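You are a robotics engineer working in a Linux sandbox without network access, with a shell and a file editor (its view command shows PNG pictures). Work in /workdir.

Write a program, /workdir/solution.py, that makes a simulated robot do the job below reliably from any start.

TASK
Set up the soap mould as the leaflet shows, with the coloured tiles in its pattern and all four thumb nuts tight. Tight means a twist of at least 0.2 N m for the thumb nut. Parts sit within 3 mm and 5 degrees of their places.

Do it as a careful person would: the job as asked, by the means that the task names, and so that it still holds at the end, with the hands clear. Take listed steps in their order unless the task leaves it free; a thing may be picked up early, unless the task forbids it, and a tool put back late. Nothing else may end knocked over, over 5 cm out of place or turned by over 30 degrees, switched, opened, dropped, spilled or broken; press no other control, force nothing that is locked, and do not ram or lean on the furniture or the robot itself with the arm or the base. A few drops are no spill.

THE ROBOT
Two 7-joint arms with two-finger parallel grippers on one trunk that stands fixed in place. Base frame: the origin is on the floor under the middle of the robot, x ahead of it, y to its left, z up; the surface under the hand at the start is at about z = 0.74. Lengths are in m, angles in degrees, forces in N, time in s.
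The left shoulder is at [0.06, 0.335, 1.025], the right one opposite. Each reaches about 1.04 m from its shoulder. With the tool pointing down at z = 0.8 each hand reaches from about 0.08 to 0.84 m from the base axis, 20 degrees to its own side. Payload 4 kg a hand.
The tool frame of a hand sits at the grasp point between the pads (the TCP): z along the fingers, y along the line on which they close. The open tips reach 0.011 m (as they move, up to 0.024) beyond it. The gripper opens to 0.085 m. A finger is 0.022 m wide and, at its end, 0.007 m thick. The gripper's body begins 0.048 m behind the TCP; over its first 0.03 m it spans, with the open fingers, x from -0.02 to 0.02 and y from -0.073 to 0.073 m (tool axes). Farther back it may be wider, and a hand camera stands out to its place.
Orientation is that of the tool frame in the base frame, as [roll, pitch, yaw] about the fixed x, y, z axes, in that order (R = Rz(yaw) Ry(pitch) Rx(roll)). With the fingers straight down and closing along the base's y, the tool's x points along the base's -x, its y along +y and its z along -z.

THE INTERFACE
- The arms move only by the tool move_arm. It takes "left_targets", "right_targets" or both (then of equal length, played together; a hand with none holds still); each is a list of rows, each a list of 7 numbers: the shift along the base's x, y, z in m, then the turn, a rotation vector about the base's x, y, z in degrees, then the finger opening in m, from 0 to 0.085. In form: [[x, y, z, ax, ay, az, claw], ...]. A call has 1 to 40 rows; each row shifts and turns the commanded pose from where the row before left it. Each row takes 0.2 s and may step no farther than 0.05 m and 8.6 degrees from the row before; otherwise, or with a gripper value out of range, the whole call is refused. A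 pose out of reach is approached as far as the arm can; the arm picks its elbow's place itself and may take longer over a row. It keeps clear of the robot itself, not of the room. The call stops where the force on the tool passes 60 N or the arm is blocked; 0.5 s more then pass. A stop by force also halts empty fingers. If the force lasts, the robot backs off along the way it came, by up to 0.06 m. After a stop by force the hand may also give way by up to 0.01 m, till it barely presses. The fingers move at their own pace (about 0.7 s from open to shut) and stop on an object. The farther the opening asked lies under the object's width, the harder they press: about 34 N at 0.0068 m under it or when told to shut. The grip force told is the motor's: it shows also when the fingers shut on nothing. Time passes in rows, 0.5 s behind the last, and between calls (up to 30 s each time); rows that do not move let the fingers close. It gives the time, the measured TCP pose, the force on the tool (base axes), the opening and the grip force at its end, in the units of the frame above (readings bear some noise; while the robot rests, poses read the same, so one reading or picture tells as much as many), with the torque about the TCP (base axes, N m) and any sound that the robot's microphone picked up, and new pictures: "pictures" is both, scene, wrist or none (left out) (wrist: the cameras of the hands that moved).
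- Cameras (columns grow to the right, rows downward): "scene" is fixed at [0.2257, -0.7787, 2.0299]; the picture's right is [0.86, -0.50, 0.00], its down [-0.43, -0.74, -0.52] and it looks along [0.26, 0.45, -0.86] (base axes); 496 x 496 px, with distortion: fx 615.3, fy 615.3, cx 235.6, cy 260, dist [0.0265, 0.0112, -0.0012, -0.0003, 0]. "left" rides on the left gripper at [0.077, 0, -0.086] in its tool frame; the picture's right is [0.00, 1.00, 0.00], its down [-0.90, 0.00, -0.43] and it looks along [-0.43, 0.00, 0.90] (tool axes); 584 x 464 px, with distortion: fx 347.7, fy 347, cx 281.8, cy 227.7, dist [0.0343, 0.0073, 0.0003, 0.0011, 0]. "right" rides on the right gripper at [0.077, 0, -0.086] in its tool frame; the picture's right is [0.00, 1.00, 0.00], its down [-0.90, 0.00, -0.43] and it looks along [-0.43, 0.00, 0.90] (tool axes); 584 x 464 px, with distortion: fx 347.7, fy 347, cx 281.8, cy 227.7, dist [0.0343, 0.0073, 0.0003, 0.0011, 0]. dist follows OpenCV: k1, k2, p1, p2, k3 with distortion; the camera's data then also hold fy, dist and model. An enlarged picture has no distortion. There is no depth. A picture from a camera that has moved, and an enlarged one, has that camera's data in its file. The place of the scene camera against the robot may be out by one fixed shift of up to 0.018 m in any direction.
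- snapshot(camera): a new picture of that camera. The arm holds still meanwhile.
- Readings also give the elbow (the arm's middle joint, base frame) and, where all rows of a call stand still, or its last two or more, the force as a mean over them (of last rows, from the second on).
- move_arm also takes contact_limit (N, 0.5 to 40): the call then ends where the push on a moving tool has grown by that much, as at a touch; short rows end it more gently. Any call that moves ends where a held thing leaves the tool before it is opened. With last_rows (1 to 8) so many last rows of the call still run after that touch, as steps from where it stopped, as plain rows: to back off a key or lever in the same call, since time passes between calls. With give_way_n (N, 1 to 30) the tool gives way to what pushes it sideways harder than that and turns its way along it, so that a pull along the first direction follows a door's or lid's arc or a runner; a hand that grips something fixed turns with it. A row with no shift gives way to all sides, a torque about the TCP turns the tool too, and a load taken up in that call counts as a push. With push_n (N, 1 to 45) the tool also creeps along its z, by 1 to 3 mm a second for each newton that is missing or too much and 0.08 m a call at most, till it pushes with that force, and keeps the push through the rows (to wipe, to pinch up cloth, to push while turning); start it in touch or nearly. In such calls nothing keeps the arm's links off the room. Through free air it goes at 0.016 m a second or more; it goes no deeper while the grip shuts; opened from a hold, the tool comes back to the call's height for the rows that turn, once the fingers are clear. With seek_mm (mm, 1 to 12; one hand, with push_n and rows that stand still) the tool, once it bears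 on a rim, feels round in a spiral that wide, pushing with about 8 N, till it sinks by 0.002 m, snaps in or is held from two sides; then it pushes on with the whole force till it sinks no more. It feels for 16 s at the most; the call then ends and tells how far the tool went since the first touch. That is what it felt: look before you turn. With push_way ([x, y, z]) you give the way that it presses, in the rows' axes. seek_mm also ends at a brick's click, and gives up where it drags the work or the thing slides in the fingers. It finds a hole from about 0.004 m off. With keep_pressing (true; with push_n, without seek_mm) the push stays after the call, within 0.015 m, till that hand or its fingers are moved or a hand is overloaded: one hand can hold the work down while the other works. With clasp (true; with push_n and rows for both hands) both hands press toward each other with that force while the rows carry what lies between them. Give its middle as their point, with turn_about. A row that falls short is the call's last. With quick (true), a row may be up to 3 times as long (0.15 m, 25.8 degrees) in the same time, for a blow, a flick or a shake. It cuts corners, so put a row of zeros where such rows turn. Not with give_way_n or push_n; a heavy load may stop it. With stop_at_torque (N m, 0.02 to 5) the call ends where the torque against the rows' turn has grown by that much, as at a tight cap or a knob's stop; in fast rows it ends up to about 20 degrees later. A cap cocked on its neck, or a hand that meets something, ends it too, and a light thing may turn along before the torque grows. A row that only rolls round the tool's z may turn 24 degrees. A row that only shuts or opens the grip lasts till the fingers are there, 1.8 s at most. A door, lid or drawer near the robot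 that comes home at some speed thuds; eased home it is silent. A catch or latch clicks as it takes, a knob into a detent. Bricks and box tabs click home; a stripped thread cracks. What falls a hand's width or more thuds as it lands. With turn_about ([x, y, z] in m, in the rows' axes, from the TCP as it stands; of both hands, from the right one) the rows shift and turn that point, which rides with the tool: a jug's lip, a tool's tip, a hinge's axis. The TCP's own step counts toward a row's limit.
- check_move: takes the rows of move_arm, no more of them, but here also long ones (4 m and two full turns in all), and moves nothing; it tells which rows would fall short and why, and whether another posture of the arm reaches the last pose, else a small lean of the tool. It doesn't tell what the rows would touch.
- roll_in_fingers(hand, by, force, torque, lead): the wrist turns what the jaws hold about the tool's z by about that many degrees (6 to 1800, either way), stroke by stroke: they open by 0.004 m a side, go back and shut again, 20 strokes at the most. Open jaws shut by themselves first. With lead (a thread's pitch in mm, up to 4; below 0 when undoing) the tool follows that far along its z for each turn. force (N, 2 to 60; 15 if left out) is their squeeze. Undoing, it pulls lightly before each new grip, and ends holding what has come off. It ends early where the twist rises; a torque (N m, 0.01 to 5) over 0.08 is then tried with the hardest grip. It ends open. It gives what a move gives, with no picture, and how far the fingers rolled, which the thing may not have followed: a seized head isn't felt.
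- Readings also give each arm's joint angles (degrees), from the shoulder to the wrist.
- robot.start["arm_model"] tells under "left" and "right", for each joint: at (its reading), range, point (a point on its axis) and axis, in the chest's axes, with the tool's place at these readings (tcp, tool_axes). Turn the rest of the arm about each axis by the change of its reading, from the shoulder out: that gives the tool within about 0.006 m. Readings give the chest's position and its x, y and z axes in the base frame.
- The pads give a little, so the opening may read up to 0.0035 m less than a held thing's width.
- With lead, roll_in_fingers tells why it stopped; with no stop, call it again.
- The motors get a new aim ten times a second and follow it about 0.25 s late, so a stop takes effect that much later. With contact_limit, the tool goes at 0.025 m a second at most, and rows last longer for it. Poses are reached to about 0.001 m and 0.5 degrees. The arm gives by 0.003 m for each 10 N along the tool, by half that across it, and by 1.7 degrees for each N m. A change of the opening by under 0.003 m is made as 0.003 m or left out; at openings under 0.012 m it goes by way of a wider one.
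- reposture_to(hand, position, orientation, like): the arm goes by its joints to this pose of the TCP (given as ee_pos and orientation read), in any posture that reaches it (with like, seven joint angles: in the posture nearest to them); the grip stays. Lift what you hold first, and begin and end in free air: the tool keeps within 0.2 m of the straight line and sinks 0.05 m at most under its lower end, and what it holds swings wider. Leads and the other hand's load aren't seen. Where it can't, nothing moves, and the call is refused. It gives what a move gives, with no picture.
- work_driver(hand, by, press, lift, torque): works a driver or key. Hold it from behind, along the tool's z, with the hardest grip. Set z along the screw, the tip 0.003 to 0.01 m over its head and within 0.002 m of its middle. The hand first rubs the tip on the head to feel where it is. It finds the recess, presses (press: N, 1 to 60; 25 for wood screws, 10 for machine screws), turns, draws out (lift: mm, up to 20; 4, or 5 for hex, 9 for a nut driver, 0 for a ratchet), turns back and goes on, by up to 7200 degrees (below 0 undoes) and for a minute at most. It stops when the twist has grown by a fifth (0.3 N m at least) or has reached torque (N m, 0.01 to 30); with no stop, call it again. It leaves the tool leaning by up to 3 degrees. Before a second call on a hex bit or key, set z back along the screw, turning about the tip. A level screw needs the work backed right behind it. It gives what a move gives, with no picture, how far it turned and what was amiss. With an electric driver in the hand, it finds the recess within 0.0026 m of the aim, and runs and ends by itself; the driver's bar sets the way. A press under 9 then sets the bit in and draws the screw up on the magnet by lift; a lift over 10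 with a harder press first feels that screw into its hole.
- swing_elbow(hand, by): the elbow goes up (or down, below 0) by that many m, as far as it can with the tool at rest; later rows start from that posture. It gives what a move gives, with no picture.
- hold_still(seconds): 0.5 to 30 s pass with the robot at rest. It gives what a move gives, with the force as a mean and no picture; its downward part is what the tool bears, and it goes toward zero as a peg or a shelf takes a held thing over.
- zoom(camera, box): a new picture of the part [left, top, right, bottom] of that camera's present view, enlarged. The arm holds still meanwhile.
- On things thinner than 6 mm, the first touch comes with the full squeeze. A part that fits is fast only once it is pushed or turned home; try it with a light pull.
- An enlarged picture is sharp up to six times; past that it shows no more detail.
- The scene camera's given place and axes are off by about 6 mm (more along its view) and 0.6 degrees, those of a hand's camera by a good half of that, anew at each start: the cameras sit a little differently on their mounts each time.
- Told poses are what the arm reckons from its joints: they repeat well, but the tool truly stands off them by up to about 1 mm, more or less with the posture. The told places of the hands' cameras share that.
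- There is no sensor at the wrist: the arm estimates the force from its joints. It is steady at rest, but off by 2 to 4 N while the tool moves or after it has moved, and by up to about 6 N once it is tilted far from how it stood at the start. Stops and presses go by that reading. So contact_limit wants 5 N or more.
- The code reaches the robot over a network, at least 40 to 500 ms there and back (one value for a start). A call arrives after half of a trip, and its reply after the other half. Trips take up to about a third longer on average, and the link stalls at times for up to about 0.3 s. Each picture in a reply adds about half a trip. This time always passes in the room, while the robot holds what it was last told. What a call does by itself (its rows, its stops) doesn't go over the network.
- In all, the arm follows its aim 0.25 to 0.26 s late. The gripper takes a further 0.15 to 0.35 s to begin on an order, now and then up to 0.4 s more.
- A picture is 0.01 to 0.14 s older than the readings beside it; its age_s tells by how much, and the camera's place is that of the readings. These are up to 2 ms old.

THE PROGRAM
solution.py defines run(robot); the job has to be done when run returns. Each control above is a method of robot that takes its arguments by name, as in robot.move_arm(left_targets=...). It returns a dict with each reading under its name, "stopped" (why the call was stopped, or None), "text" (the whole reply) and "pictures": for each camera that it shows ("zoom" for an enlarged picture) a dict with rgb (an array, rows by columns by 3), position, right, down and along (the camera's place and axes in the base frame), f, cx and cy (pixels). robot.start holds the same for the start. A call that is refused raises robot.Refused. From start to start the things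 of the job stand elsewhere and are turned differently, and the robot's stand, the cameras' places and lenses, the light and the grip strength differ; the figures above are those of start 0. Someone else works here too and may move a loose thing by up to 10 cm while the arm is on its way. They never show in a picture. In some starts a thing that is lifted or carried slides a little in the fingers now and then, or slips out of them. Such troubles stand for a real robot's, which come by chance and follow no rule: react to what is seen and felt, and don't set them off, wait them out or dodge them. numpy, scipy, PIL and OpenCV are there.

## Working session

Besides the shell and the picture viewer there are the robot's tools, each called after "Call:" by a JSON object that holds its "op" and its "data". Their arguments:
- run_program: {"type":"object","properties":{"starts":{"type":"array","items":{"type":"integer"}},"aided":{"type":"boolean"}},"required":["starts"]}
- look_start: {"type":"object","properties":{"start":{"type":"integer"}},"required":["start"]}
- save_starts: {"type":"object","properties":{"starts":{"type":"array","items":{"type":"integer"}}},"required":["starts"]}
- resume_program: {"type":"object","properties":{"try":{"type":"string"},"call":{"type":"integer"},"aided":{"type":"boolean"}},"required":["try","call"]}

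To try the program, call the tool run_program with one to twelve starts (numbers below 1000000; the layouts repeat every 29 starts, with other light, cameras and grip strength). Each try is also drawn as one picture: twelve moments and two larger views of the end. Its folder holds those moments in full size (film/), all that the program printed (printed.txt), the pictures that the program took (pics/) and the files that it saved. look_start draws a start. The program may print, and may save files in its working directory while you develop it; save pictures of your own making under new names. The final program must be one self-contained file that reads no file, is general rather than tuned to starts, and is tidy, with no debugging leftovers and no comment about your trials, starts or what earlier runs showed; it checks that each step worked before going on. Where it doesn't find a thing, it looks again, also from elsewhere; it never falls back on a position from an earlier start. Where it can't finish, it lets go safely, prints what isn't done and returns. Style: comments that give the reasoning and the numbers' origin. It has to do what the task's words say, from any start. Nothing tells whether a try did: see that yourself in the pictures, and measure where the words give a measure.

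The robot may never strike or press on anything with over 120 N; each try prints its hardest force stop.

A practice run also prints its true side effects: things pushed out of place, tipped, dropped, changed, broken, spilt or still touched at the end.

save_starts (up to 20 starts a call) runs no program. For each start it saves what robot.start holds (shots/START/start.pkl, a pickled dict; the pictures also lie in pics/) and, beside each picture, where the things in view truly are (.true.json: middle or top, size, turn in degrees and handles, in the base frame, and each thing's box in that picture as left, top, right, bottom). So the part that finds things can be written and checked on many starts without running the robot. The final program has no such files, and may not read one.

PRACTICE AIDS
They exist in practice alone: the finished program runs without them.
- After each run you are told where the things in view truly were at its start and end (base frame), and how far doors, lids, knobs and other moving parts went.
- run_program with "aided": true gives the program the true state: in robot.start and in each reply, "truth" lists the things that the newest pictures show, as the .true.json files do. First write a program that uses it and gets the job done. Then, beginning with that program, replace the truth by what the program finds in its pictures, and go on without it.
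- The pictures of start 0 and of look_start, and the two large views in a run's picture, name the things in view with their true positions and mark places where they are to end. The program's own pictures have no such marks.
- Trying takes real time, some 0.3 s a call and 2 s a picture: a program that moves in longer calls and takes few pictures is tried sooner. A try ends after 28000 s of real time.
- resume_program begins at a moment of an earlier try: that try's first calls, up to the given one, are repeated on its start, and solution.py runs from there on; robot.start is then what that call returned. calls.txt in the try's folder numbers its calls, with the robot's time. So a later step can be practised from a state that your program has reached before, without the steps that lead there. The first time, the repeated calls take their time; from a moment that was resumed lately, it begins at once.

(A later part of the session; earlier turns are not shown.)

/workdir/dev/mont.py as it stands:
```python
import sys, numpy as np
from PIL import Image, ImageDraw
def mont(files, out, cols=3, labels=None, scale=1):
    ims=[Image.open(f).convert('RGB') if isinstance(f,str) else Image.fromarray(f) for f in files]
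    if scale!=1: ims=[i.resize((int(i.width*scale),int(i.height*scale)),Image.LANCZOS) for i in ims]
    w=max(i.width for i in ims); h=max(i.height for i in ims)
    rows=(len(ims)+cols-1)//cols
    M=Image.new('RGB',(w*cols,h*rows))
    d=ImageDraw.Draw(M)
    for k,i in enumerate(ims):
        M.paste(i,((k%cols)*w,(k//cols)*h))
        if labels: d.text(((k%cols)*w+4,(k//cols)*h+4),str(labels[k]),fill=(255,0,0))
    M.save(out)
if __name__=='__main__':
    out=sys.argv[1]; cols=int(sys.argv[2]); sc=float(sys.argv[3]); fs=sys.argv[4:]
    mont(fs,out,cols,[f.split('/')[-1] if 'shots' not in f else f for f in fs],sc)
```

View /workdir/dev/v/a.png

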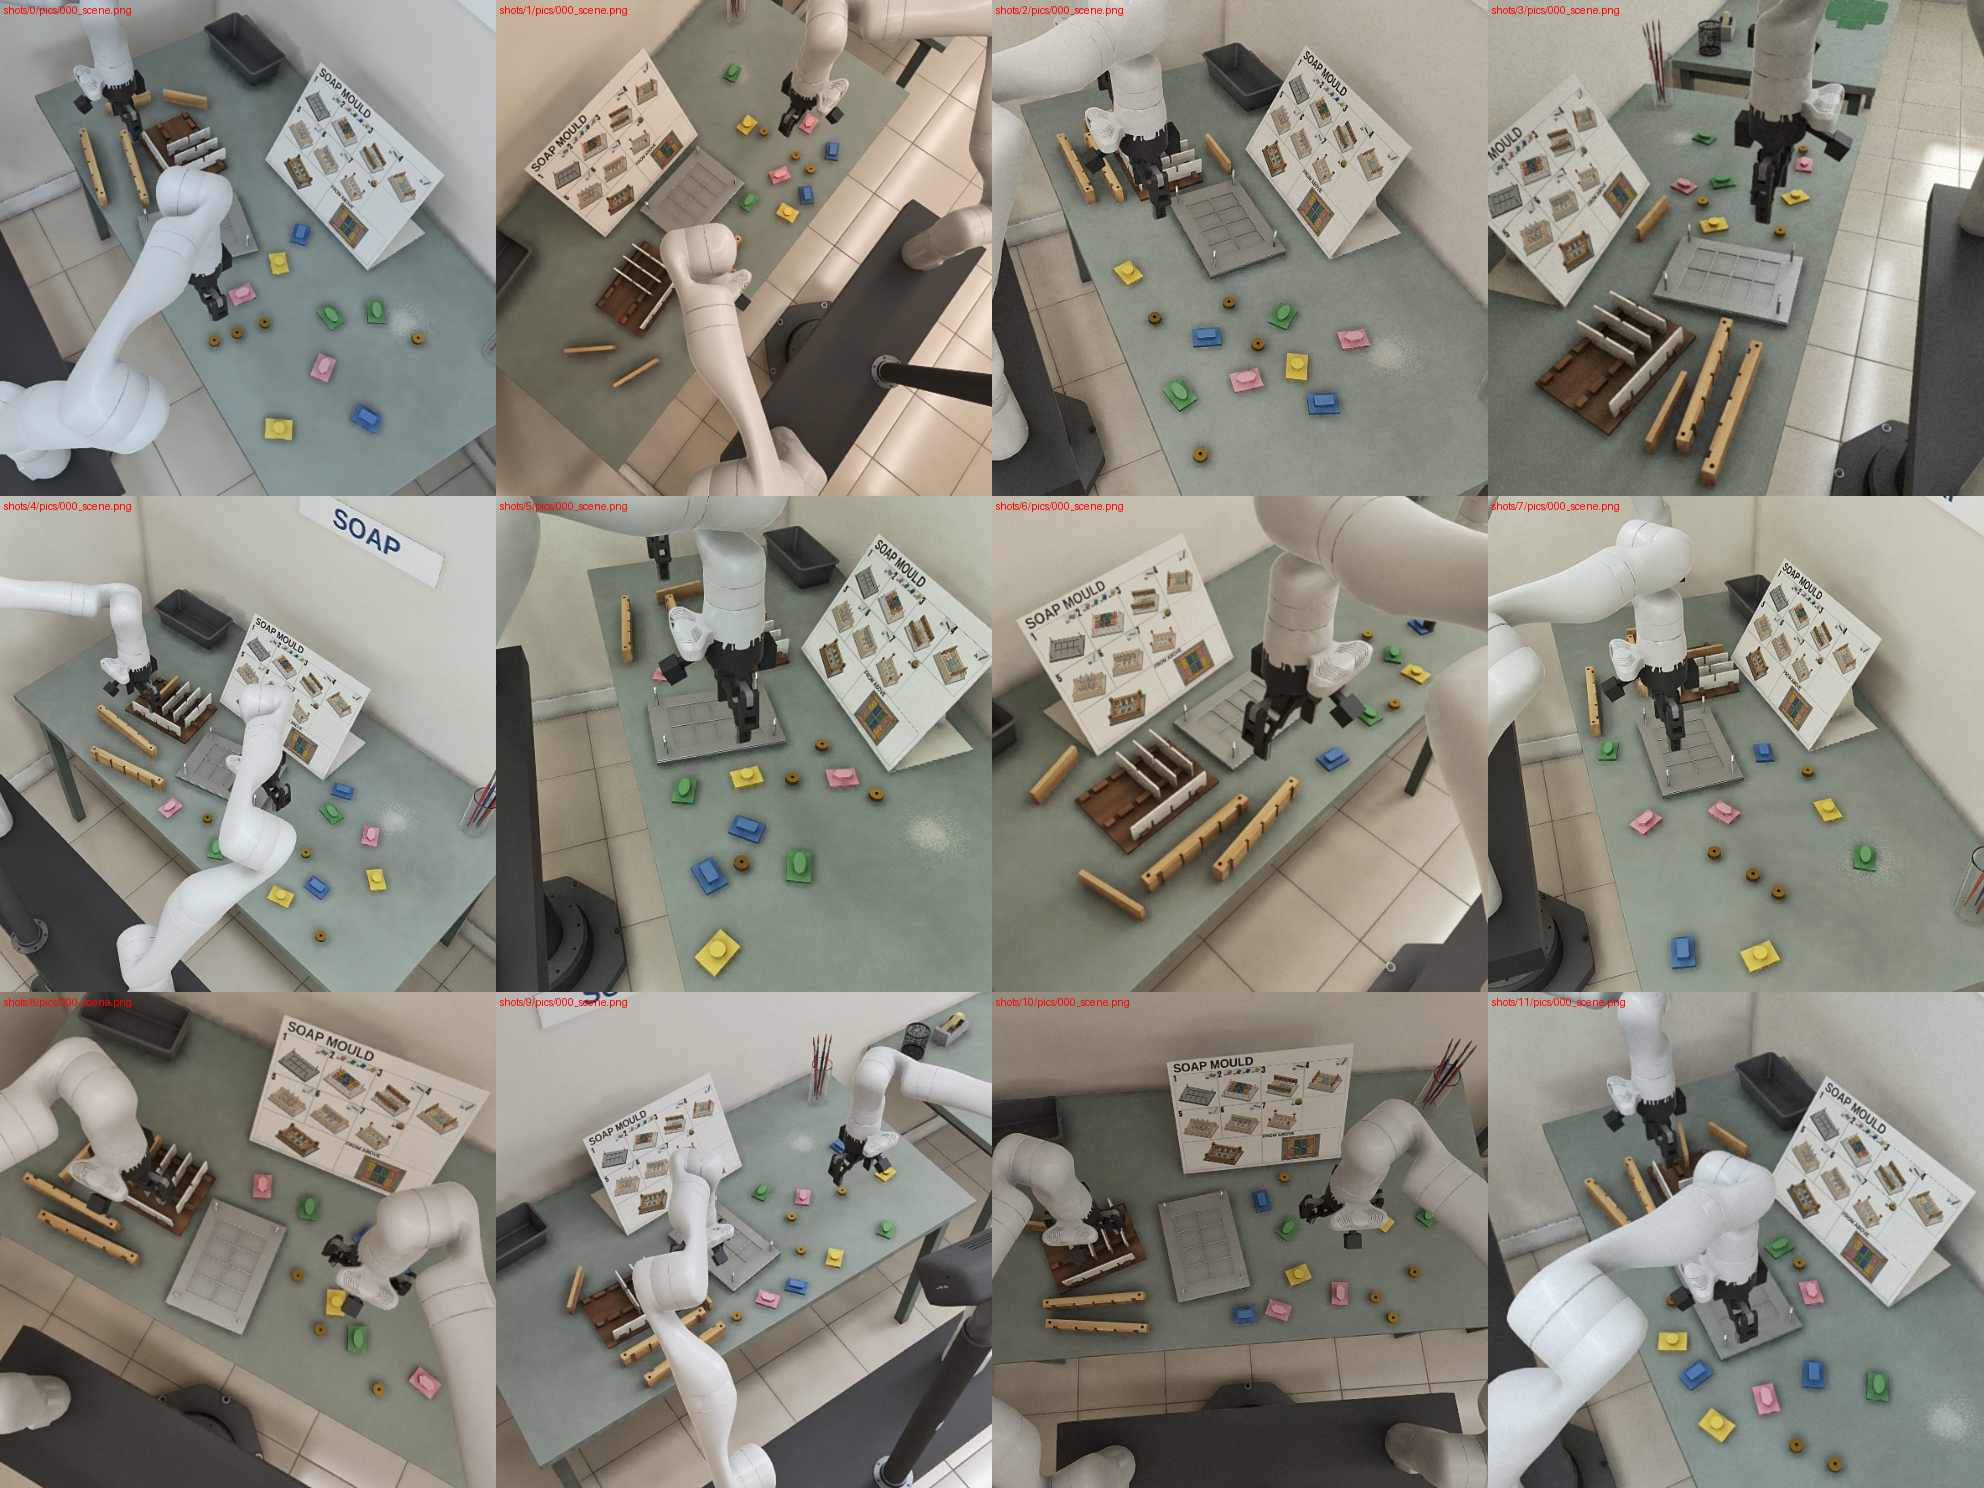

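```bash
cd /workdir; cat > dev/stats.py <<'E'
import json,pickle,numpy as np
for s in range(29):
    th={}
    for c in ['scene','left','right']:
        for t in json.load(open(f'shots/{s}/pics/000_{c}.true.json'))['things']:
            th[(t['name'],tuple(t['centre']))]=t
    d=pickle.load(open(f'shots/{s}/start.pkl','rb'))
    print(s,'L',d['left_ee_pos'],'R',d['right_ee_pos'],'chest',d['chest position'], 'f',d['pictures']['left']['f'],d['pictures']['left']['rgb'].shape)
    by={}
    for (n,c),t in th.items(): by.setdefault(n,[]).append((c[0],c[1],t['yaw']))
    for n,v in by.items():
        t=[t for (nn,c),t in th.items() if nn==n][0]
        print('   ',n,t['size'],t['foot_top_z'],' '.join('(%.2f,%.2f,%d)'%x for x in v))
E
python3 dev/stats.py | cut -c1-260 | head -100
```

```text
0 L [0.5162, 0.1691, 1.0115] R [0.4485, -0.3065, 1.0356] chest [-0.0, -0.0001, 1.025] f 347.7 (464, 584, 3)
    soap mould base [0.264, 0.184, 0.065] [0.74, 0.805] (0.58,-0.01,167)
    mould tile [0.04, 0.056, 0.019] [0.74, 0.759] (0.50,-0.53,55) (0.67,-0.60,-153) (0.74,-0.37,-177) (0.66,-0.46,-55) (0.59,-0.21,-95) (0.84,-0.41,-33) (0.81,-0.14,132) (0.72,-0.19,157)
    grooved side [0.24, 0.02, 0.04] [0.74, 0.78] (0.54,0.25,-102) (0.45,0.31,-102)
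    end board [0.01, 0.129, 0.04] [0.74, 0.78] (0.77,0.40,45) (0.63,0.47,-97)
    short divider [0.129, 0.004, 0.04] [0.748, 0.788] (0.70,0.25,0) (0.70,0.21,0) (0.70,0.17,0)
1 L [0.4407, 0.133, 1.0443] R [0.5326, -0.3241, 0.9853] chest [0.0, -0.0, 1.0248] f 347.7 (464, 584, 3)
    soap mould base [0.264, 0.184, 0.065] [0.74, 0.805] (0.68,-0.06,88)
    mould tile [0.04, 0.056, 0.019] [0.74, 0.759] (0.70,-0.35,177) (0.44,-0.44,31) (0.84,-0.46,12) (0.52,-0.28,-31) (0.55,-0.47,4) (0.54,-0.15,3) (0.42,-0.28,-135) (0.43,-0.20,-83)
    grooved side [0.24, 0.02, 0.04] [0.74, 0.78] (0.49,0.07,90) (0.42,0.16,102)
    end board [0.01, 0.129, 0.04] [0.74, 0.78] (0.62,0.45,132) (0.48,0.42,159)
    short divider [0.129, 0.004, 0.04] [0.748, 0.788] (0.65,0.24,3) (0.65,0.20,3) (0.65,0.16,3)
2 L [0.445, 0.116, 1.0624] R [0.41, -0.208, 1.086] chest [-0.0001, 0.0001, 1.0248] f 347.7 (464, 584, 3)
    soap mould base [0.264, 0.184, 0.065] [0.74, 0.805] (0.63,-0.02,90)
    mould tile [0.04, 0.056, 0.019] [0.74, 0.759] (0.39,-0.07,13) (0.47,-0.29,71) (0.64,-0.30,-53) (0.74,-0.41,75) (0.50,-0.41,-100) (0.38,-0.39,-167) (0.61,-0.51,-112) (0.60,-0.42,-31)
    grooved side [0.24, 0.02, 0.04] [0.74, 0.78] (0.44,0.28,-89) (0.38,0.30,92)
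    end board [0.01, 0.129, 0.04] [0.74, 0.78] (0.51,0.47,-82) (0.72,0.21,-178)
    short divider [0.129, 0.004, 0.04] [0.748, 0.788] (0.59,0.26,1) (0.59,0.22,1) (0.59,0.17,1)
3 L [0.4452, 0.116, 1.0408] R [0.5632, -0.347, 0.9841] chest [0.0001, -0.0, 1.025] f 347.7 (464, 584, 3)
    soap mould base [0.264, 0.184, 0.065] [0.74, 0.805] (0.54,0.01,3)
    mould tile [0.04, 0.056, 0.019] [0.74, 0.759] (0.47,-0.29,134) (0.56,-0.30,-10) (0.77,-0.48,75) (0.74,-0.25,71) (0.48,-0.44,-172) (0.66,-0.30,124) (0.58,-0.45,42) (0.62,-0.13,-57)
    grooved side [0.24, 0.02, 0.04] [0.74, 0.78] (0.50,0.26,-88) (0.44,0.29,89)
    end board [0.01, 0.129, 0.04] [0.74, 0.78] (0.54,0.34,177) (0.76,-0.10,175)
    short divider [0.129, 0.004, 0.04] [0.748, 0.788] (0.69,0.26,-15) (0.68,0.21,-15) (0.66,0.17,-15)
4 L [0.5024, 0.2069, 0.9954] R [0.4861, -0.2443, 1.0458] chest [0.0001, 0.0001, 1.0248] f 347.7 (464, 584, 3)
    soap mould base [0.264, 0.184, 0.065] [0.74, 0.805] (0.63,0.00,-73)
    mould tile [0.04, 0.056, 0.019] [0.74, 0.759] (0.45,-0.36,-162) (0.53,-0.40,4) (0.73,-0.29,168) (0.43,0.04,-89) (0.75,-0.41,-59) (0.43,-0.15,125) (0.81,-0.26,-155) (0.66,-0.50,-40)
    grooved side [0.24, 0.02, 0.04] [0.74, 0.78] (0.51,0.32,92) (0.42,0.21,-74)
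    end board [0.01, 0.129, 0.04] [0.74, 0.79] (0.69,0.46,-14) (0.69,0.35,-80)
    short divider [0.129, 0.004, 0.04] [0.748, 0.788] (0.69,0.31,10) (0.70,0.27,10) (0.71,0.23,10)
5 L [0.4906, 0.2344, 1.0199] R [0.5122, -0.1819, 0.9938] chest [0.0001, -0.0001, 1.0247] f 347.7 (464, 584, 3)
    soap mould base [0.264, 0.184, 0.065] [0.74, 0.805] (0.54,0.06,176)
    mould tile [0.04, 0.056, 0.019] [0.74, 0.759] (0.56,-0.11,-91) (0.53,-0.22,-130) (0.59,-0.31,156) (0.48,0.24,64) (0.74,-0.16,78) (0.44,-0.10,158) (0.44,-0.29,-166) (0.42,-0.41,-58)
    grooved side [0.24, 0.02, 0.04] [0.74, 0.78] (0.55,0.41,-92) (0.42,0.44,81)
    end board [0.01, 0.129, 0.04] [0.74, 0.78] (0.59,0.56,-80) (0.70,0.36,-85)
    short divider [0.129, 0.004, 0.04] [0.748, 0.788] (0.71,0.32,5) (0.71,0.27,5) (0.72,0.23,5)
6 L [0.4672, 0.2775, 1.0625] R [0.4988, -0.2161, 0.982] chest [-0.0001, 0.0001, 1.0248] f 347.7 (464, 584, 3)
    soap mould base [0.264, 0.184, 0.065] [0.74, 0.805] (0.73,0.07,-90)
    mould tile [0.04, 0.056, 0.019] [0.74, 0.759] (0.72,-0.13,-72) (0.63,-0.48,70) (0.62,-0.33,-149) (0.82,-0.14,89) (0.83,-0.28,103) (0.55,-0.12,-100) (0.52,0.03,-11) (0.54,-0.31,-89)
    grooved side [0.24, 0.02, 0.04] [0.74, 0.78] (0.57,0.36,-90) (0.51,0.27,-82)
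    end board [0.01, 0.129, 0.04] [0.74, 0.78] (0.88,0.46,-161) (0.59,0.53,104)
    short divider [0.129, 0.004, 0.04] [0.748, 0.788] (0.75,0.35,0) (0.75,0.31,0) (0.75,0.27,0)
7 L [0.5332, 0.1033, 1.0096] R [0.4416, -0.3167, 1.0484] chest [-0.0, -0.0002, 1.0246] f 347.7 (464, 584, 3)
    soap mould base [0.264, 0.184, 0.065] [0.74, 0.805] (0.54,-0.05,-90)
    mould tile [0.04, 0.056, 0.019] [0.74, 0.759] (0.77,-0.32,-179) (0.70,-0.11,168) (0.78,-0.46,-30) (0.40,-0.24,-57) (0.56,-0.26,32) (0.37,0.00,-16) (0.39,-0.55,168) (0.52,-0.60,96)
    grooved side [0.24, 0.02, 0.04] [0.74, 0.78] (0.50,0.30,-93) (0.36,0.18,84)
    end board [0.01, 0.129, 0.04] [0.74, 0.78] (0.57,0.45,88) (0.67,0.29,-88)
    short divider [0.129, 0.004, 0.04] [0.748, 0.788] (0.67,0.24,2) (0.67,0.20,2) (0.67,0.16,2)
8 L [0.4858, 0.3089, 1.0427] R [0.5351, -0.0958, 1.0181] chest [-0.0001, 0.0, 1.0248] f 347.7 (464, 584, 3)
    soap mould base [0.264, 0.184, 0.065] [0.74, 0.805] (0.49,0.14,6)
    mould tile [0.04, 0.056, 0.019] [0.74, 0.759] (0.67,-0.36,-131) (0.70,-0.11,67) (0.48,-0.19,113) (0.70,0.16,114) (0.47,-0.35,-13) (0.70,0.04,-70) (0.67,-0.20,-32) (0.53,-0.11,-66)
    grooved side [0.24, 0.02, 0.04] [0.74, 0.78] (0.45,0.52,90) (0.39,0.44,-87)
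    end board [0.01, 0.129, 0.04] [0.74, 0.78] (0.55,0.55,80) (0.61,0.42,-91)
    short divider [0.129, 0.004, 0.04] [0.748, 0.788] (0.61,0.38,-1) (0.61,0.34,-1) (0.61,0.29,-1)
9 L [0.5279, 0.1278, 1.003] R [0.5022, -0.2932, 1.0569] chest [0.0001, 0.0001, 1.025] f 347.7 (464, 584, 3)
    soap mould base [0.264, 0.184, 0.065] [0.74, 0.805] (0.69,-0.04,10)
    mould tile [0.04, 0.056, 0.019] [0.74, 0.759] (0.64,-0.60,10) (0.80,-0.55,98) (0.79,-0.24,25) (0.48,-0.04,126) (0.70,-0.33,47) (0.48,-0.46,30) (0.47,-0.13,-50) (0.48,-0.27,-139)
    grooved side [0.24, 0.02, 0.04] [0.74, 0.78] (0.53,0.25,-89) (0.46,0.23,95)
    end board [0.01, 0.129, 0.04] [0.74, 0.78] (0.78,0.37,50) (0.60,0.10,91)
    short divider [0.129, 0.004, 0.04] [0.748, 0.788] (0.69,0.26,-1) (0.69,0.22,-1) (0.69,0.18,-1)
10 L [0.5441, 0.3119, 0.9863] R [0.5158, -0.1708, 1.0428] chest [0.0001, 0.0, 1.0247] f 347.7 (464, 584, 3)
    soap mould base [0.264, 0.184, 0.065] [0.74, 0.805] (0.56,0.10,9)
    mould tile [0.04, 0.056, 0.019] [0.74, 0.759] (0.59,-0.36,-46) (0.38,0.01,2) (0.60,-0.48,43) (0.41,-0.23,-97) (0.39,-0.07,157) (0.59,-0.12,-134) (0.67,-0.06,99) (0.47,-0.13,17)
    grooved side [0.24, 0.02, 0.04] [0.74, 0.78] (0.44,0.37,-90) (0.38,0.36,-97)
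    end board [0.01, 0.129, 0.04] [0.74, 0.789] (0.65,0.54,-13) (0.59,0.43,-71)
    short divider [0.129, 0.004, 0.04] [0.748, 0.788] (0.61,0.39,19) (0.62,0.35,19) (0.63,0.31,19)
11 L [0.5209, 0.1549, 1.0167] R [0.4943, -0.2253, 0.984] chest [-0.0001, 0.0001, 1.0249] f 347.7 (464, 584, 3)
    soap mould base [0.264, 0.184, 0.065] [0.74, 0.805] (0.59,-0.05,-90)
    mould tile [0.04, 0.056, 0.019] [0.74, 0.759] (0.43,-0.10,-115) (0.44,-0.19,105) (0.75,-0.36,-34) (0.74,-0.11,-14) (0.54,-0.29,-13) (0.74,0.02,-79) (0.65,-0.28,150) (0.44,-0.30,-152)
    grooved side [0.24, 0.02, 0.04] [0.74, 0.78] (0.51,0.28,-92) (0.43,0.26,103)
    end board [0.01, 0.129, 0.04] [0.74, 0.78] (0.77,0.37,-159) (0.66,0.40,-15)
    short divider [0.129, 0.004, 0.04] [0.748, 0.788] (0.66,0.26,-1) (0.66,0.22,-1) (0.66,0.18,-1)
12 L [0.4175, 0.1931, 1.0759] R [0.4371, -0.1416, 1.0677] chest [-0.0, -0.0002, 1.0247] f 347.7 (464, 584, 3)
    soap mould base [0.264, 0.184, 0.065] [0.74, 0.805] (0.53,0.07,-97)
    mould tile [0.04, 0.056, 0.019] [0.74, 0.759] (0.61,-0.36,-76) (0.36,-0.09,92) (0.44,-0.13,-177) (0.61,-0.26,15) (0.36,-0.19,27) (0.71,0.14,-168) (0.47,-0.22,149) (0.52,-0.31,-36)
    grooved side [0.24, 0.02, 0.04] [0.74, 0.78] (0.48,0.37,-91) (0.38,0.38,105)
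    end board [0.01, 0.129, 0.04] [0.748, 0.788] (0.65,0.46,-92) (0.46,0.55,-90)
    short divider [0.129, 0.004, 0.04] [0.748, 0.788] (0.65,0.37,-2) (0.65,0.33,-2) (0.65,0.29,-2)
13 L [0.428, 0.1667, 1.0845] R [0.418, -0.1916, 1.0709] chest [0.0, -0.0002, 1.0247] f 347.7 (464, 584, 3)
    soap mould base [0.264, 0.184, 0.065] [0.74, 0.805] (0.70,-0.01,-94)
    mould tile [0.04, 0.056, 0.019] [0.74, 0.759] (0.89,-0.04,-161) (0.53,-0.03,-39) (0.86,-0.23,161) (0.53,-0.12,0) (0.56,-0.21,172) (0.79,-0.21,157) (0.75,-0.35,-163) (0.74,-0.51,86)
    grooved side [0.24, 0.02, 0.04] [0.74, 0.78] (0.48,0.27,-94) (0.55,0.32,99)
    end board [0.01, 0.129, 0.04] [0.74, 0.79] (0.79,0.45,155) (0.75,0.35,-108)
    short divider [0.129, 0.004, 0.04] [0.748, 0.788] (0.74,0.31,-18) (0.72,0.27,-18) (0.71,0.23,-18)
14 L [0.4494, 0.0982, 1.0856] R [0.4454, -0.3119, 1.0871] chest [-0.0001, -0.0, 1.025] f 347.7 (464, 584, 3)
    soap mould base [0.264, 0.184, 0.065] [0.74, 0.805] (0.52,-0.07,-90)
    mould tile [0.04, 0.056, 0.019] [0.74, 0.759] (0.37,-0.21,-140) (0.45,-0.34,-90) (0.64,-0.51,-22) (0.38,-0.42,18) (0.64,-0.35,22) (0.44,-0.56,69) (0.47,-0.42,-25) (0.66,-0.27,124)
    grooved side [0.24, 0.02, 0.04] [0.74, 0.78] (0.43,0.20,-96) (0.36,0.31,-96)
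    end board [0.01, 0.129, 0.04] [0.74, 0.79] (0.63,0.45,-39) (0.54,0.10,-91)
    short divider [0.129, 0.004, 0.04] [0.748, 0.788] (0.61,0.29,15) (0.62,0.26,15) (0.63,0.21,15)
15 L [0.4955, 0.2243, 1.0199] R [0.4926, -0.23, 0.9982] chest [-0.0001, -0.0001, 1.0248] f 347.7 (464, 584, 3)
    soap mould base [0.264, 0.184, 0.065] [0.74, 0.805] (0.57,0.07,-24)
    mould tile [0.04, 0.056, 0.019] [0.74, 0.759] (0.66,-0.28,-75) (0.54,-0.30,-77) (0.65,-0.35,50) (0.36,-0.06,-91) (0.63,-0.49,160) (0.42,-0.27,-122) (0.41,-0.18,159) (0.40,-0.38,11)
    grooved side [0.24, 0.02, 0.04] [0.74, 0.78] (0.43,0.35,-92) (0.37,0.46,95)
    end board [0.01, 0.129, 0.04] [0.74, 0.75] (0.63,0.53,103) (0.50,0.32,-172)
    short divider [0.129, 0.004, 0.04] [0.748, 0.788] (0.66,0.38,4) (0.67,0.34,4) (0.67,0.30,4)
16 L [0.4847, 0.3505, 0.9975] R [0.5121, -0.1832, 0.9923] chest [-0.0, 0.0001, 1.0247] f 347.7 (464, 584, 3)
    soap mould base [0.264, 0.184, 0.065] [0.74, 0.805] (0.68,0.13,175)
    mould tile [0.04, 0.056, 0.019] [0.74, 0.759] (0.62,-0.44,-116) (0.72,-0.04,-119) (0.49,-0.21,176) (0.49,-0.30,3) (0.80,-0.38,83) (0.69,-0.22,37) (0.57,-0.10,-170) (0.87,-0.14,-44)
    grooved side [0.24, 0.02, 0.04] [0.74, 0.78] (0.54,0.42,-93) (0.49,0.52,90)
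```

```bash
cd /workdir; cat > dev/stats2.py <<'E'
import json,pickle,numpy as np
for s in range(29):
    th={}
    for c in ['scene','left','right']:
        for t in json.load(open(f'shots/{s}/pics/000_{c}.true.json'))['things']:
            th[(t['name'],tuple(t['centre']))]=t
    o=[]
    for (n,c),t in th.items():
        if n=='end board' or (t['tilt']!=0) or n not in('soap mould base','mould tile','grooved side','short divider') or (t['foot_top_z'][0]!=0.74 and n!='short divider'):
            o.append('%s(%.3f,%.3f,%.3f y%d t%d %s)'%(n[:3],*c,t['yaw'],t['tilt'],t['foot_top_z']))
    b=[t for (n,c),t in th.items() if n=='soap mould base'][0]
    print(s,len(th),b['centre'][:2],b['yaw'],' '.join(o))
E
python3 dev/stats2.py; python3 dev/mont.py dev/v/b.png 3 1 $(for i in 4 10 12 13 14 15; do echo shots/$i/pics/000_left.png; done)
```

```text
0 16 [0.583, -0.012] 167.0 end(0.773,0.401,0.760 y45 t0 [0.74, 0.78]) end(0.628,0.467,0.760 y-97 t0 [0.74, 0.78])
1 16 [0.683, -0.061] 88.0 end(0.620,0.453,0.760 y132 t0 [0.74, 0.78]) end(0.481,0.423,0.760 y159 t0 [0.74, 0.78])
2 16 [0.633, -0.021] 90.0 end(0.507,0.465,0.760 y-82 t0 [0.74, 0.78]) end(0.719,0.207,0.760 y-178 t0 [0.74, 0.78])
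3 16 [0.537, 0.015] 3.0 end(0.536,0.336,0.760 y177 t0 [0.74, 0.78]) end(0.755,-0.095,0.760 y175 t0 [0.74, 0.78])
4 16 [0.632, 0.004] -73.0 end(0.686,0.461,0.765 y-14 t5 [0.74, 0.79]) end(0.685,0.349,0.768 y-80 t0 [0.748, 0.788])
5 16 [0.544, 0.057] 176.0 end(0.586,0.560,0.760 y-80 t0 [0.74, 0.78]) end(0.704,0.357,0.768 y-85 t0 [0.748, 0.788])
6 16 [0.735, 0.068] -90.0 end(0.877,0.458,0.760 y-161 t0 [0.74, 0.78]) end(0.595,0.534,0.760 y104 t0 [0.74, 0.78])
7 16 [0.54, -0.05] -90.0 end(0.570,0.450,0.760 y88 t0 [0.74, 0.78]) end(0.670,0.286,0.768 y-88 t0 [0.748, 0.788])
8 16 [0.491, 0.14] 6.0 end(0.547,0.554,0.760 y80 t0 [0.74, 0.78]) end(0.611,0.420,0.768 y-91 t0 [0.748, 0.788])
9 16 [0.689, -0.042] 10.0 end(0.776,0.369,0.760 y50 t0 [0.74, 0.78]) end(0.599,0.103,0.760 y91 t0 [0.74, 0.78])
10 16 [0.565, 0.1] 9.0 end(0.647,0.538,0.764 y-13 t7 [0.74, 0.789]) end(0.593,0.429,0.768 y-71 t0 [0.748, 0.788])
11 16 [0.59, -0.05] -90.0 end(0.771,0.374,0.760 y-159 t0 [0.74, 0.78]) end(0.660,0.398,0.766 y-15 t6 [0.74, 0.792])
12 16 [0.533, 0.065] -97.0 end(0.652,0.456,0.768 y-92 t0 [0.748, 0.788]) end(0.460,0.552,0.760 y-90 t0 [0.74, 0.78])
13 16 [0.698, -0.012] -94.0 end(0.787,0.449,0.765 y155 t5 [0.74, 0.79]) end(0.750,0.347,0.768 y-108 t0 [0.748, 0.788])
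14 16 [0.524, -0.07] -90.0 end(0.633,0.446,0.765 y-39 t7 [0.74, 0.79]) end(0.542,0.095,0.760 y-91 t0 [0.74, 0.78])
15 16 [0.568, 0.068] -24.0 end(0.626,0.531,0.745 y103 t90 [0.74, 0.75]) end(0.502,0.320,0.760 y-172 t0 [0.74, 0.78])
16 16 [0.675, 0.131] 175.0 end(0.742,0.511,0.745 y-52 t90 [0.74, 0.75]) end(0.670,0.586,0.760 y-48 t0 [0.74, 0.78])
17 16 [0.623, 0.023] 87.0 end(0.815,0.448,0.745 y-87 t90 [0.74, 0.75]) end(0.734,0.488,0.760 y83 t0 [0.74, 0.78])
18 16 [0.611, -0.119] -90.0 end(0.643,0.250,0.768 y-78 t0 [0.748, 0.788]) end(0.625,0.425,0.760 y-6 t0 [0.74, 0.78])
19 16 [0.673, -0.104] -82.0 end(0.707,0.271,0.768 y-92 t0 [0.748, 0.788]) end(0.634,0.361,0.760 y115 t0 [0.74, 0.78])
20 16 [0.572, 0.044] -49.0 end(0.696,0.558,0.745 y-127 t90 [0.74, 0.75]) end(0.760,0.180,0.760 y178 t0 [0.74, 0.78])
21 16 [0.635, -0.051] -86.0 end(0.670,0.339,0.768 y9 t0 [0.748, 0.788]) end(0.560,0.434,0.760 y-59 t0 [0.74, 0.78])
22 16 [0.632, -0.045] -85.0 end(0.669,0.441,0.764 y-171 t4 [0.74, 0.788]) end(0.754,0.261,0.760 y4 t0 [0.74, 0.78])
23 16 [0.571, -0.001] -84.0 end(0.702,0.456,0.760 y-107 t0 [0.74, 0.78]) end(0.597,0.506,0.760 y6 t0 [0.74, 0.78])
24 16 [0.539, 0.104] -173.0 end(0.714,0.532,0.760 y-86 t0 [0.74, 0.78]) end(0.747,0.207,0.760 y135 t0 [0.74, 0.78])
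25 16 [0.649, 0.073] -90.0 end(0.503,0.138,0.760 y-11 t0 [0.74, 0.78]) end(0.666,0.503,0.760 y-82 t0 [0.74, 0.78])
26 16 [0.46, 0.049] 172.0 end(0.505,0.485,0.764 y146 t6 [0.74, 0.789]) end(0.541,0.380,0.768 y-75 t0 [0.748, 0.788])
27 16 [0.578, -0.089] -95.0 end(0.721,0.313,0.760 y-174 t0 [0.74, 0.78]) end(0.448,0.202,0.760 y-6 t0 [0.74, 0.78])
28 16 [0.71, -0.053] -85.0 end(0.763,0.318,0.768 y-96 t0 [0.748, 0.788]) end(0.874,0.015,0.760 y-10 t0 [0.74, 0.78])
```

View /workdir/dev/v/b.png

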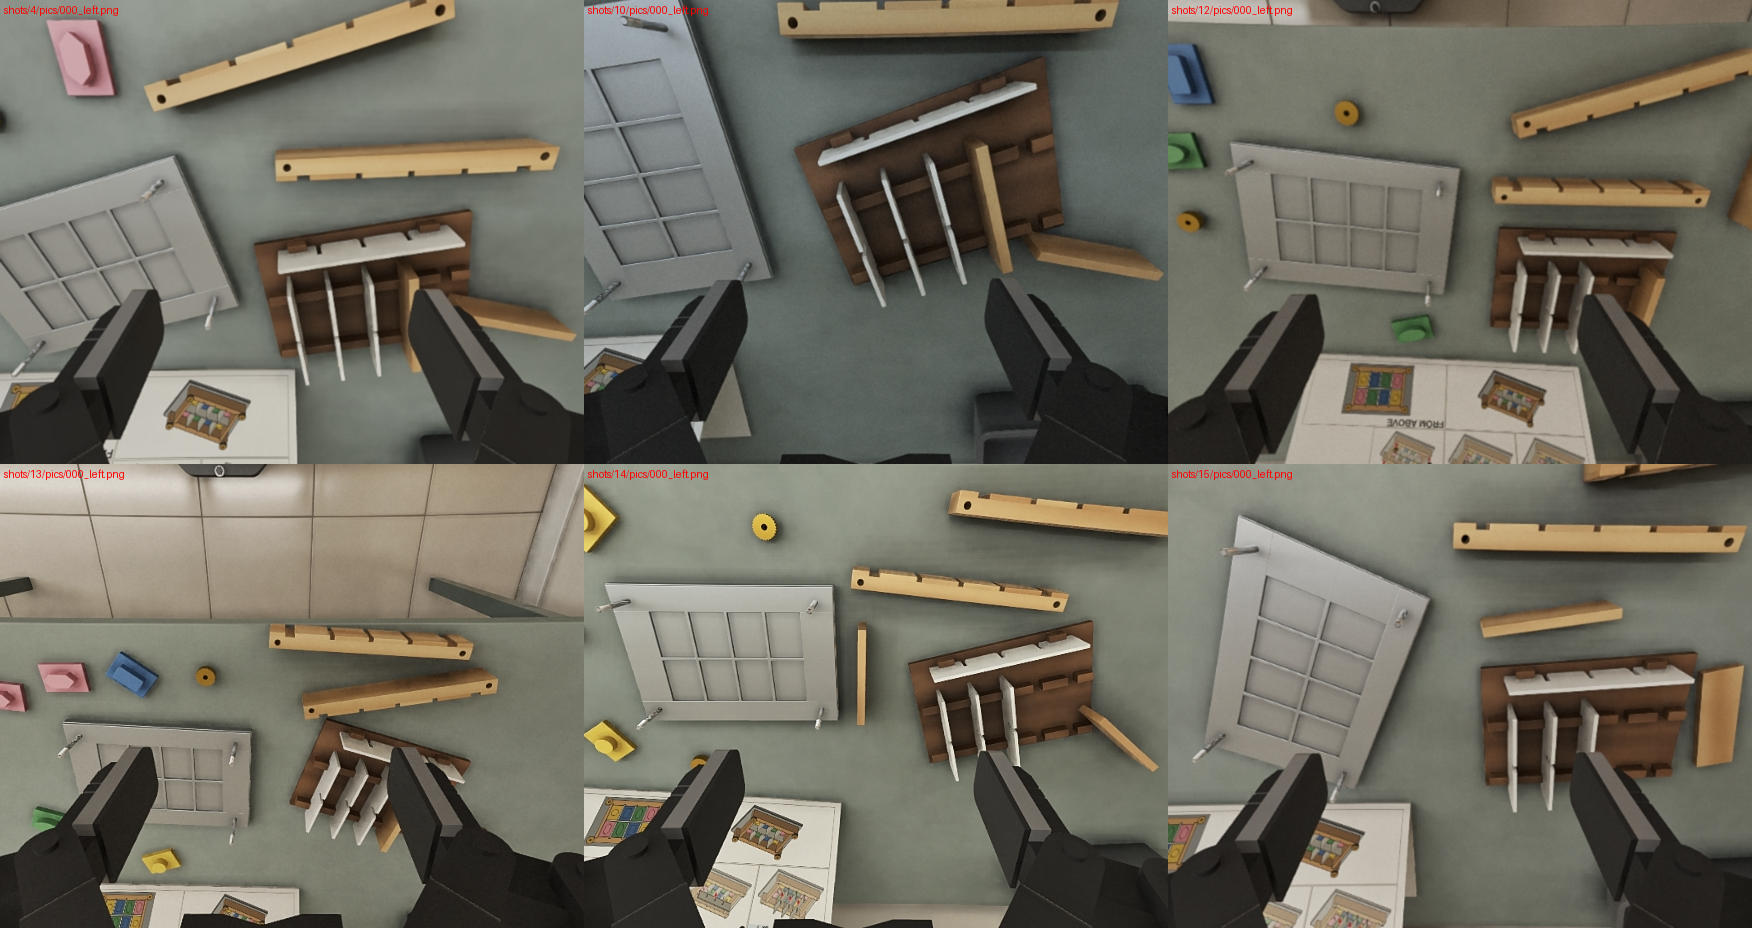

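```bash
cd /workdir; cat > dev/base0.py <<'E'
import numpy as np, cv2, pickle
from scipy.spatial.transform import Rotation as Rot
from PIL import Image
def pose(r,h):
    return np.array(r[h+'_ee_pos']), Rot.from_euler('xyz',r[h+'_orientation'],degrees=True)
def down(yaw,tilt=0):
    # yaw 0: like start
    return Rot.from_euler('z',yaw,degrees=True)*Rot.from_euler('y',-tilt,degrees=True)*Rot.from_euler('xyz',[180,0,180],degrees=True)
class B:
    def __init__(s,robot):
        s.robot=robot; s.r=robot.start; s.n=0
        s.g={h:s.r[h+'_grip_width'] for h in('left','right')}
        for h in s.g: s.g[h]=min(s.g[h],0.085)
    def go(s,h,p,R=None,g=None,step=0.04,**k):
        p0,R0=pose(s.r,h)
        if R is None: R=R0
        if g is not None: s.g[h]=g
        d=np.array(p)-p0; rv=(R*R0.inv()).as_rotvec(degrees=True)
        n=int(max(1,np.ceil(np.linalg.norm(d)/step),np.ceil(np.linalg.norm(rv)/8)))
        rows=[[*(d/n),*(rv/n),s.g[h]]]*n
        s.r=s.robot.move_arm(**{h+'_targets':rows},**k)
        print(h,s.r['time_s'],s.r[h+'_ee_pos'],s.r[h+'_orientation'],s.r[h+'_contact_force'],s.r[h+'_grip_width'],s.r[h+'_grip_force'],s.r['stopped'])
        return s.r
    def snap(s,c,name):
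        r=s.robot.snapshot(camera=c); p=r['pictures'][c]
        Image.fromarray(p['rgb']).save(name+'.png'); pickle.dump(p,open(name+'.pkl','wb')); return p
    def zoom(s,c,box,name):
        r=s.robot.zoom(camera=c,box=box); p=r['pictures']['zoom']
        Image.fromarray(p['rgb']).save(name+'.png'); pickle.dump(p,open(name+'.pkl','wb'));
        print(name,r['time_s'] if 'time_s' in r else None,{k:(v if k!='rgb' else v.shape) for k,v in p.items()}); return p
E
cat dev/base0.py > solution.py; cat >> solution.py <<'E'
def run(robot):
    b=B(robot)
    print(robot.start.get('truth'))
    b.zoom('scene',[260,55,450,275],'zs')
    b.go('left',[0.5,0.35,1.05])
    b.go('right',[0.62,-0.12,1.05],down(0,35))
    p=b.snap('right','r1')
    print(b.r['text'])
    b.zoom('right',[140,80,430,310],'r1z')
    b.go('right',[0.6,-0.02,0.93],down(0,-15))
    p=b.snap('right','r2')
    b.go('left',[0.68,0.25,0.93],down(0,-15))
    p=b.snap('left','l2')
E
```

```text
(no output)
```

Call:
{"op": "run_program", "data": {"starts": [0], "aided": true}}

```text
start 0: the program ran to its end; ended at 12 s after 9 calls; force stops 0; side effects: none; picture: runs/003_start0/film.png
truly, at the start (base frame, m): soap mould base middle [0.583, -0.012, 0.772], turned 167.0 degrees; mould tile middle [0.497, -0.527, 0.749], turned 55.0 degrees; mould tile middle [0.671, -0.603, 0.749], turned -153.0 degrees; mould tile middle [0.742, -0.368, 0.749], turned -177.0 degrees; mould tile middle [0.656, -0.463, 0.749], turned -55.0 degrees; mould tile middle [0.594, -0.214, 0.749], turned -95.0 degrees; mould tile middle [0.84, -0.412, 0.749], turned -33.0 degrees; mould tile middle [0.809, -0.142, 0.749], turned 132.0 degrees; mould tile middle [0.716, -0.186, 0.749], turned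 157.0 degrees; grooved side middle [0.539, 0.249, 0.76], turned -102.0 degrees; grooved side middle [0.447, 0.309, 0.76], turned -102.0 degrees; end board middle [0.773, 0.401, 0.76], turned 45.0 degrees; end board middle [0.628, 0.467, 0.76], turned -97.0 degrees; short divider middle [0.704, 0.25, 0.768], turned 0.0 degrees; short divider middle [0.704, 0.208, 0.768], turned 0.0 degrees; short divider middle [0.704, 0.166, 0.768], turned 0.0 degrees
truly, at the end (base frame, m): soap mould base middle [0.583, -0.012, 0.772], turned 167.0 degrees; mould tile middle [0.497, -0.527, 0.749], turned 55.0 degrees; mould tile middle [0.671, -0.603, 0.749], turned -153.0 degrees; mould tile middle [0.742, -0.368, 0.749], turned -177.0 degrees; mould tile middle [0.656, -0.463, 0.749], turned -55.0 degrees; mould tile middle [0.594, -0.214, 0.749], turned -95.0 degrees; mould tile middle [0.84, -0.412, 0.749], turned -33.0 degrees; mould tile middle [0.809, -0.142, 0.749], turned 132.0 degrees; mould tile middle [0.716, -0.186, 0.749], turned 157.0 degrees; grooved side middle [0.539, 0.249, 0.76], turned -102.0 degrees; grooved side middle [0.447, 0.309, 0.76], turned -102.0 degrees; end board middle [0.773, 0.401, 0.76], turned 45.0 degrees; end board middle [0.628, 0.467, 0.76], turned -97.0 degrees; short divider middle [0.704, 0.25, 0.768], turned 0.0 degrees; short divider middle [0.704, 0.208, 0.768], turned 0.0 degrees; short divider middle [0.704, 0.166, 0.768], turned 0.0 degrees
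 [0.447, 0.309, 0.76], 'size': [0.24, 0.02, 0.04], 'yaw': -102.0, 'tilt': 0, 'foot_top_z': [0.74, 0.78]}, {'name': 'end board', 'centre': [0.773, 0.401, 0.76], 'size': [0.01, 0.129, 0.04], 'yaw': 45.0, 'tilt': 0, 'foot_top_z': [0.74, 0.78]}, {'name': 'end board', 'centre': [0.628, 0.467, 0.76], 'size': [0.01, 0.129, 0.04], 'yaw': -97.0, 'tilt': 0, 'foot_top_z': [0.74, 0.78]}, {'name': 'short divider', 'centre': [0.704, 0.25, 0.768], 'size': [0.129, 0.004, 0.04], 'yaw': 0.0, 'tilt': 0, 'foot_top_z': [0.748, 0.788]}, {'name': 'short divider', 'centre': [0.704, 0.208, 0.768], 'size': [0.129, 0.004, 0.04], 'yaw': 0.0, 'tilt': 0, 'foot_top_z': [0.748, 0.788]}, {'name': 'short divider', 'centre': [0.704, 0.166, 0.768], 'size': [0.129, 0.004, 0.04], 'yaw': 0.0, 'tilt': 0, 'foot_top_z': [0.748, 0.788]}]
zs None {'position': array([ 0.2257, -0.7787,  2.0299]), 'right': array([ 0.8633, -0.5047,  0.    ]), 'down': array([-0.4318, -0.7386, -0.5177]), 'along': array([ 0.2613,  0.4469, -0.8555]), 'f': 1392.3, 'cx': -21.5, 'cy': 461.8, 'age_s': 0.018, 'rgb': (496, 496, 3)}
left 2.1 [0.4996, 0.3498, 1.0502] [-179.8, 0.1, 179.9] [0.7, -0.7, -0.3] 0.0851 0.2 None
right 4.2 [0.6205, -0.119, 1.0507] [-179.7, 34.7, -179.6] [-0.5, 1.2, -0.8] 0.0851 0.1 None
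time_s: 4.2
left_ee_pos: [0.5006, 0.3503, 1.0498]
left_orientation: [180.0, 0.0, 180.0]
left_contact_force: [0.9, -0.1, -0.4]
left_ft_torque: [-0.06, 0.11, -0.08]
left_grip_width: 0.0851
left_grip_force: 0.0
left_joint angles: [-20.7, 20.6, -26.0, 82.7, 9.1, 78.7, 174.4]
left_elbow: [0.1942, 0.387, 1.4198]
right_ee_pos: [0.6205, -0.119, 1.0507]
right_orientation: [-179.7, 34.7, -179.6]
right_contact_force: [-0.5, 1.2, -0.8]
right_ft_torque: [-0.09, -0.18, -0.12]
right_grip_width: 0.0851
right_grip_force: 0.1
right_joint angles: [-12.1, 36.6, -69.3, 89.5, 68.4, 64.0, 108.2]
right_elbow: [0.2989, -0.391, 1.366]
right joints allow a turn about the tool's z of: [360.0, -70.0]
chest position: [0.0001, 0.0, 1.025]
chest axes: [[1.0, 0.0, -0.0001], [0.0, 1.0, -0.0001], [0.0001, 0.0001, 1.0]]
r1z None {'position': array([ 0.507 , -0.1204,  1.0769]), 'right': array([-0.0052,  1.    , -0.0022]), 'down': array([0.494 , 0.0044, 0.8695]), 'along': array([ 0.8695,  0.0034, -0.494 ]), 'f': 700.4, 'cx': 286.0, 'cy': 296.2, 'age_s': 0.023, 'rgb': (462, 584, 3)}
right 8.0 [0.6002, -0.0219, 0.9308] [-179.9, -14.6, 179.6] [-0.3, -0.9, 1.3] 0.0851 0.2 None
left 11.2 [0.6797, 0.2499, 0.9295] [-179.9, -14.9, 179.9] [0.5, 0.6, 0.0] 0.0851 0.1 None
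```

```bash
cd /workdir; ls -R runs/003_start0; cat runs/003_start0/calls.txt
```

```text
runs/003_start0:
calls.txt
film
film.png
l2.pkl
l2.png
pics
printed.txt
r1.pkl
r1.png
r1z.pkl
r1z.png
r2.pkl
r2.png
solution.py
zs.pkl
zs.png

runs/003_start0/film:
00_0s.png
01_0s.png
02_0s.png
03_8s.png
04_8s.png
05_8s.png
06_8s.png
07_8s.png
08_8s.png
09_12s.png
10_12s.png
11_12s.png

runs/003_start0/pics:
000_left.json
000_left.png
000_right.json
000_right.png
000_scene.json
000_scene.png
001_zoom.json
001_zoom.png
004_right.json
004_right.png
005_zoom.json
005_zoom.png
008_right.json
008_right.png
010_left.json
010_left.png
1 0.1 s zoom
2 2.1 s move_arm
3 4.2 s move_arm
4 4.4 s snapshot
5 4.8 s zoom
6 8.0 s move_arm
7 8.2 s snapshot
8 11.2 s move_arm
9 11.4 s snapshot
```

```bash
cd /workdir; python3 dev/mont.py dev/v/a.png 3 1.1 runs/003_start0/{zs,r1,r1z,r2,l2}.png
```

```text
(no output)
```

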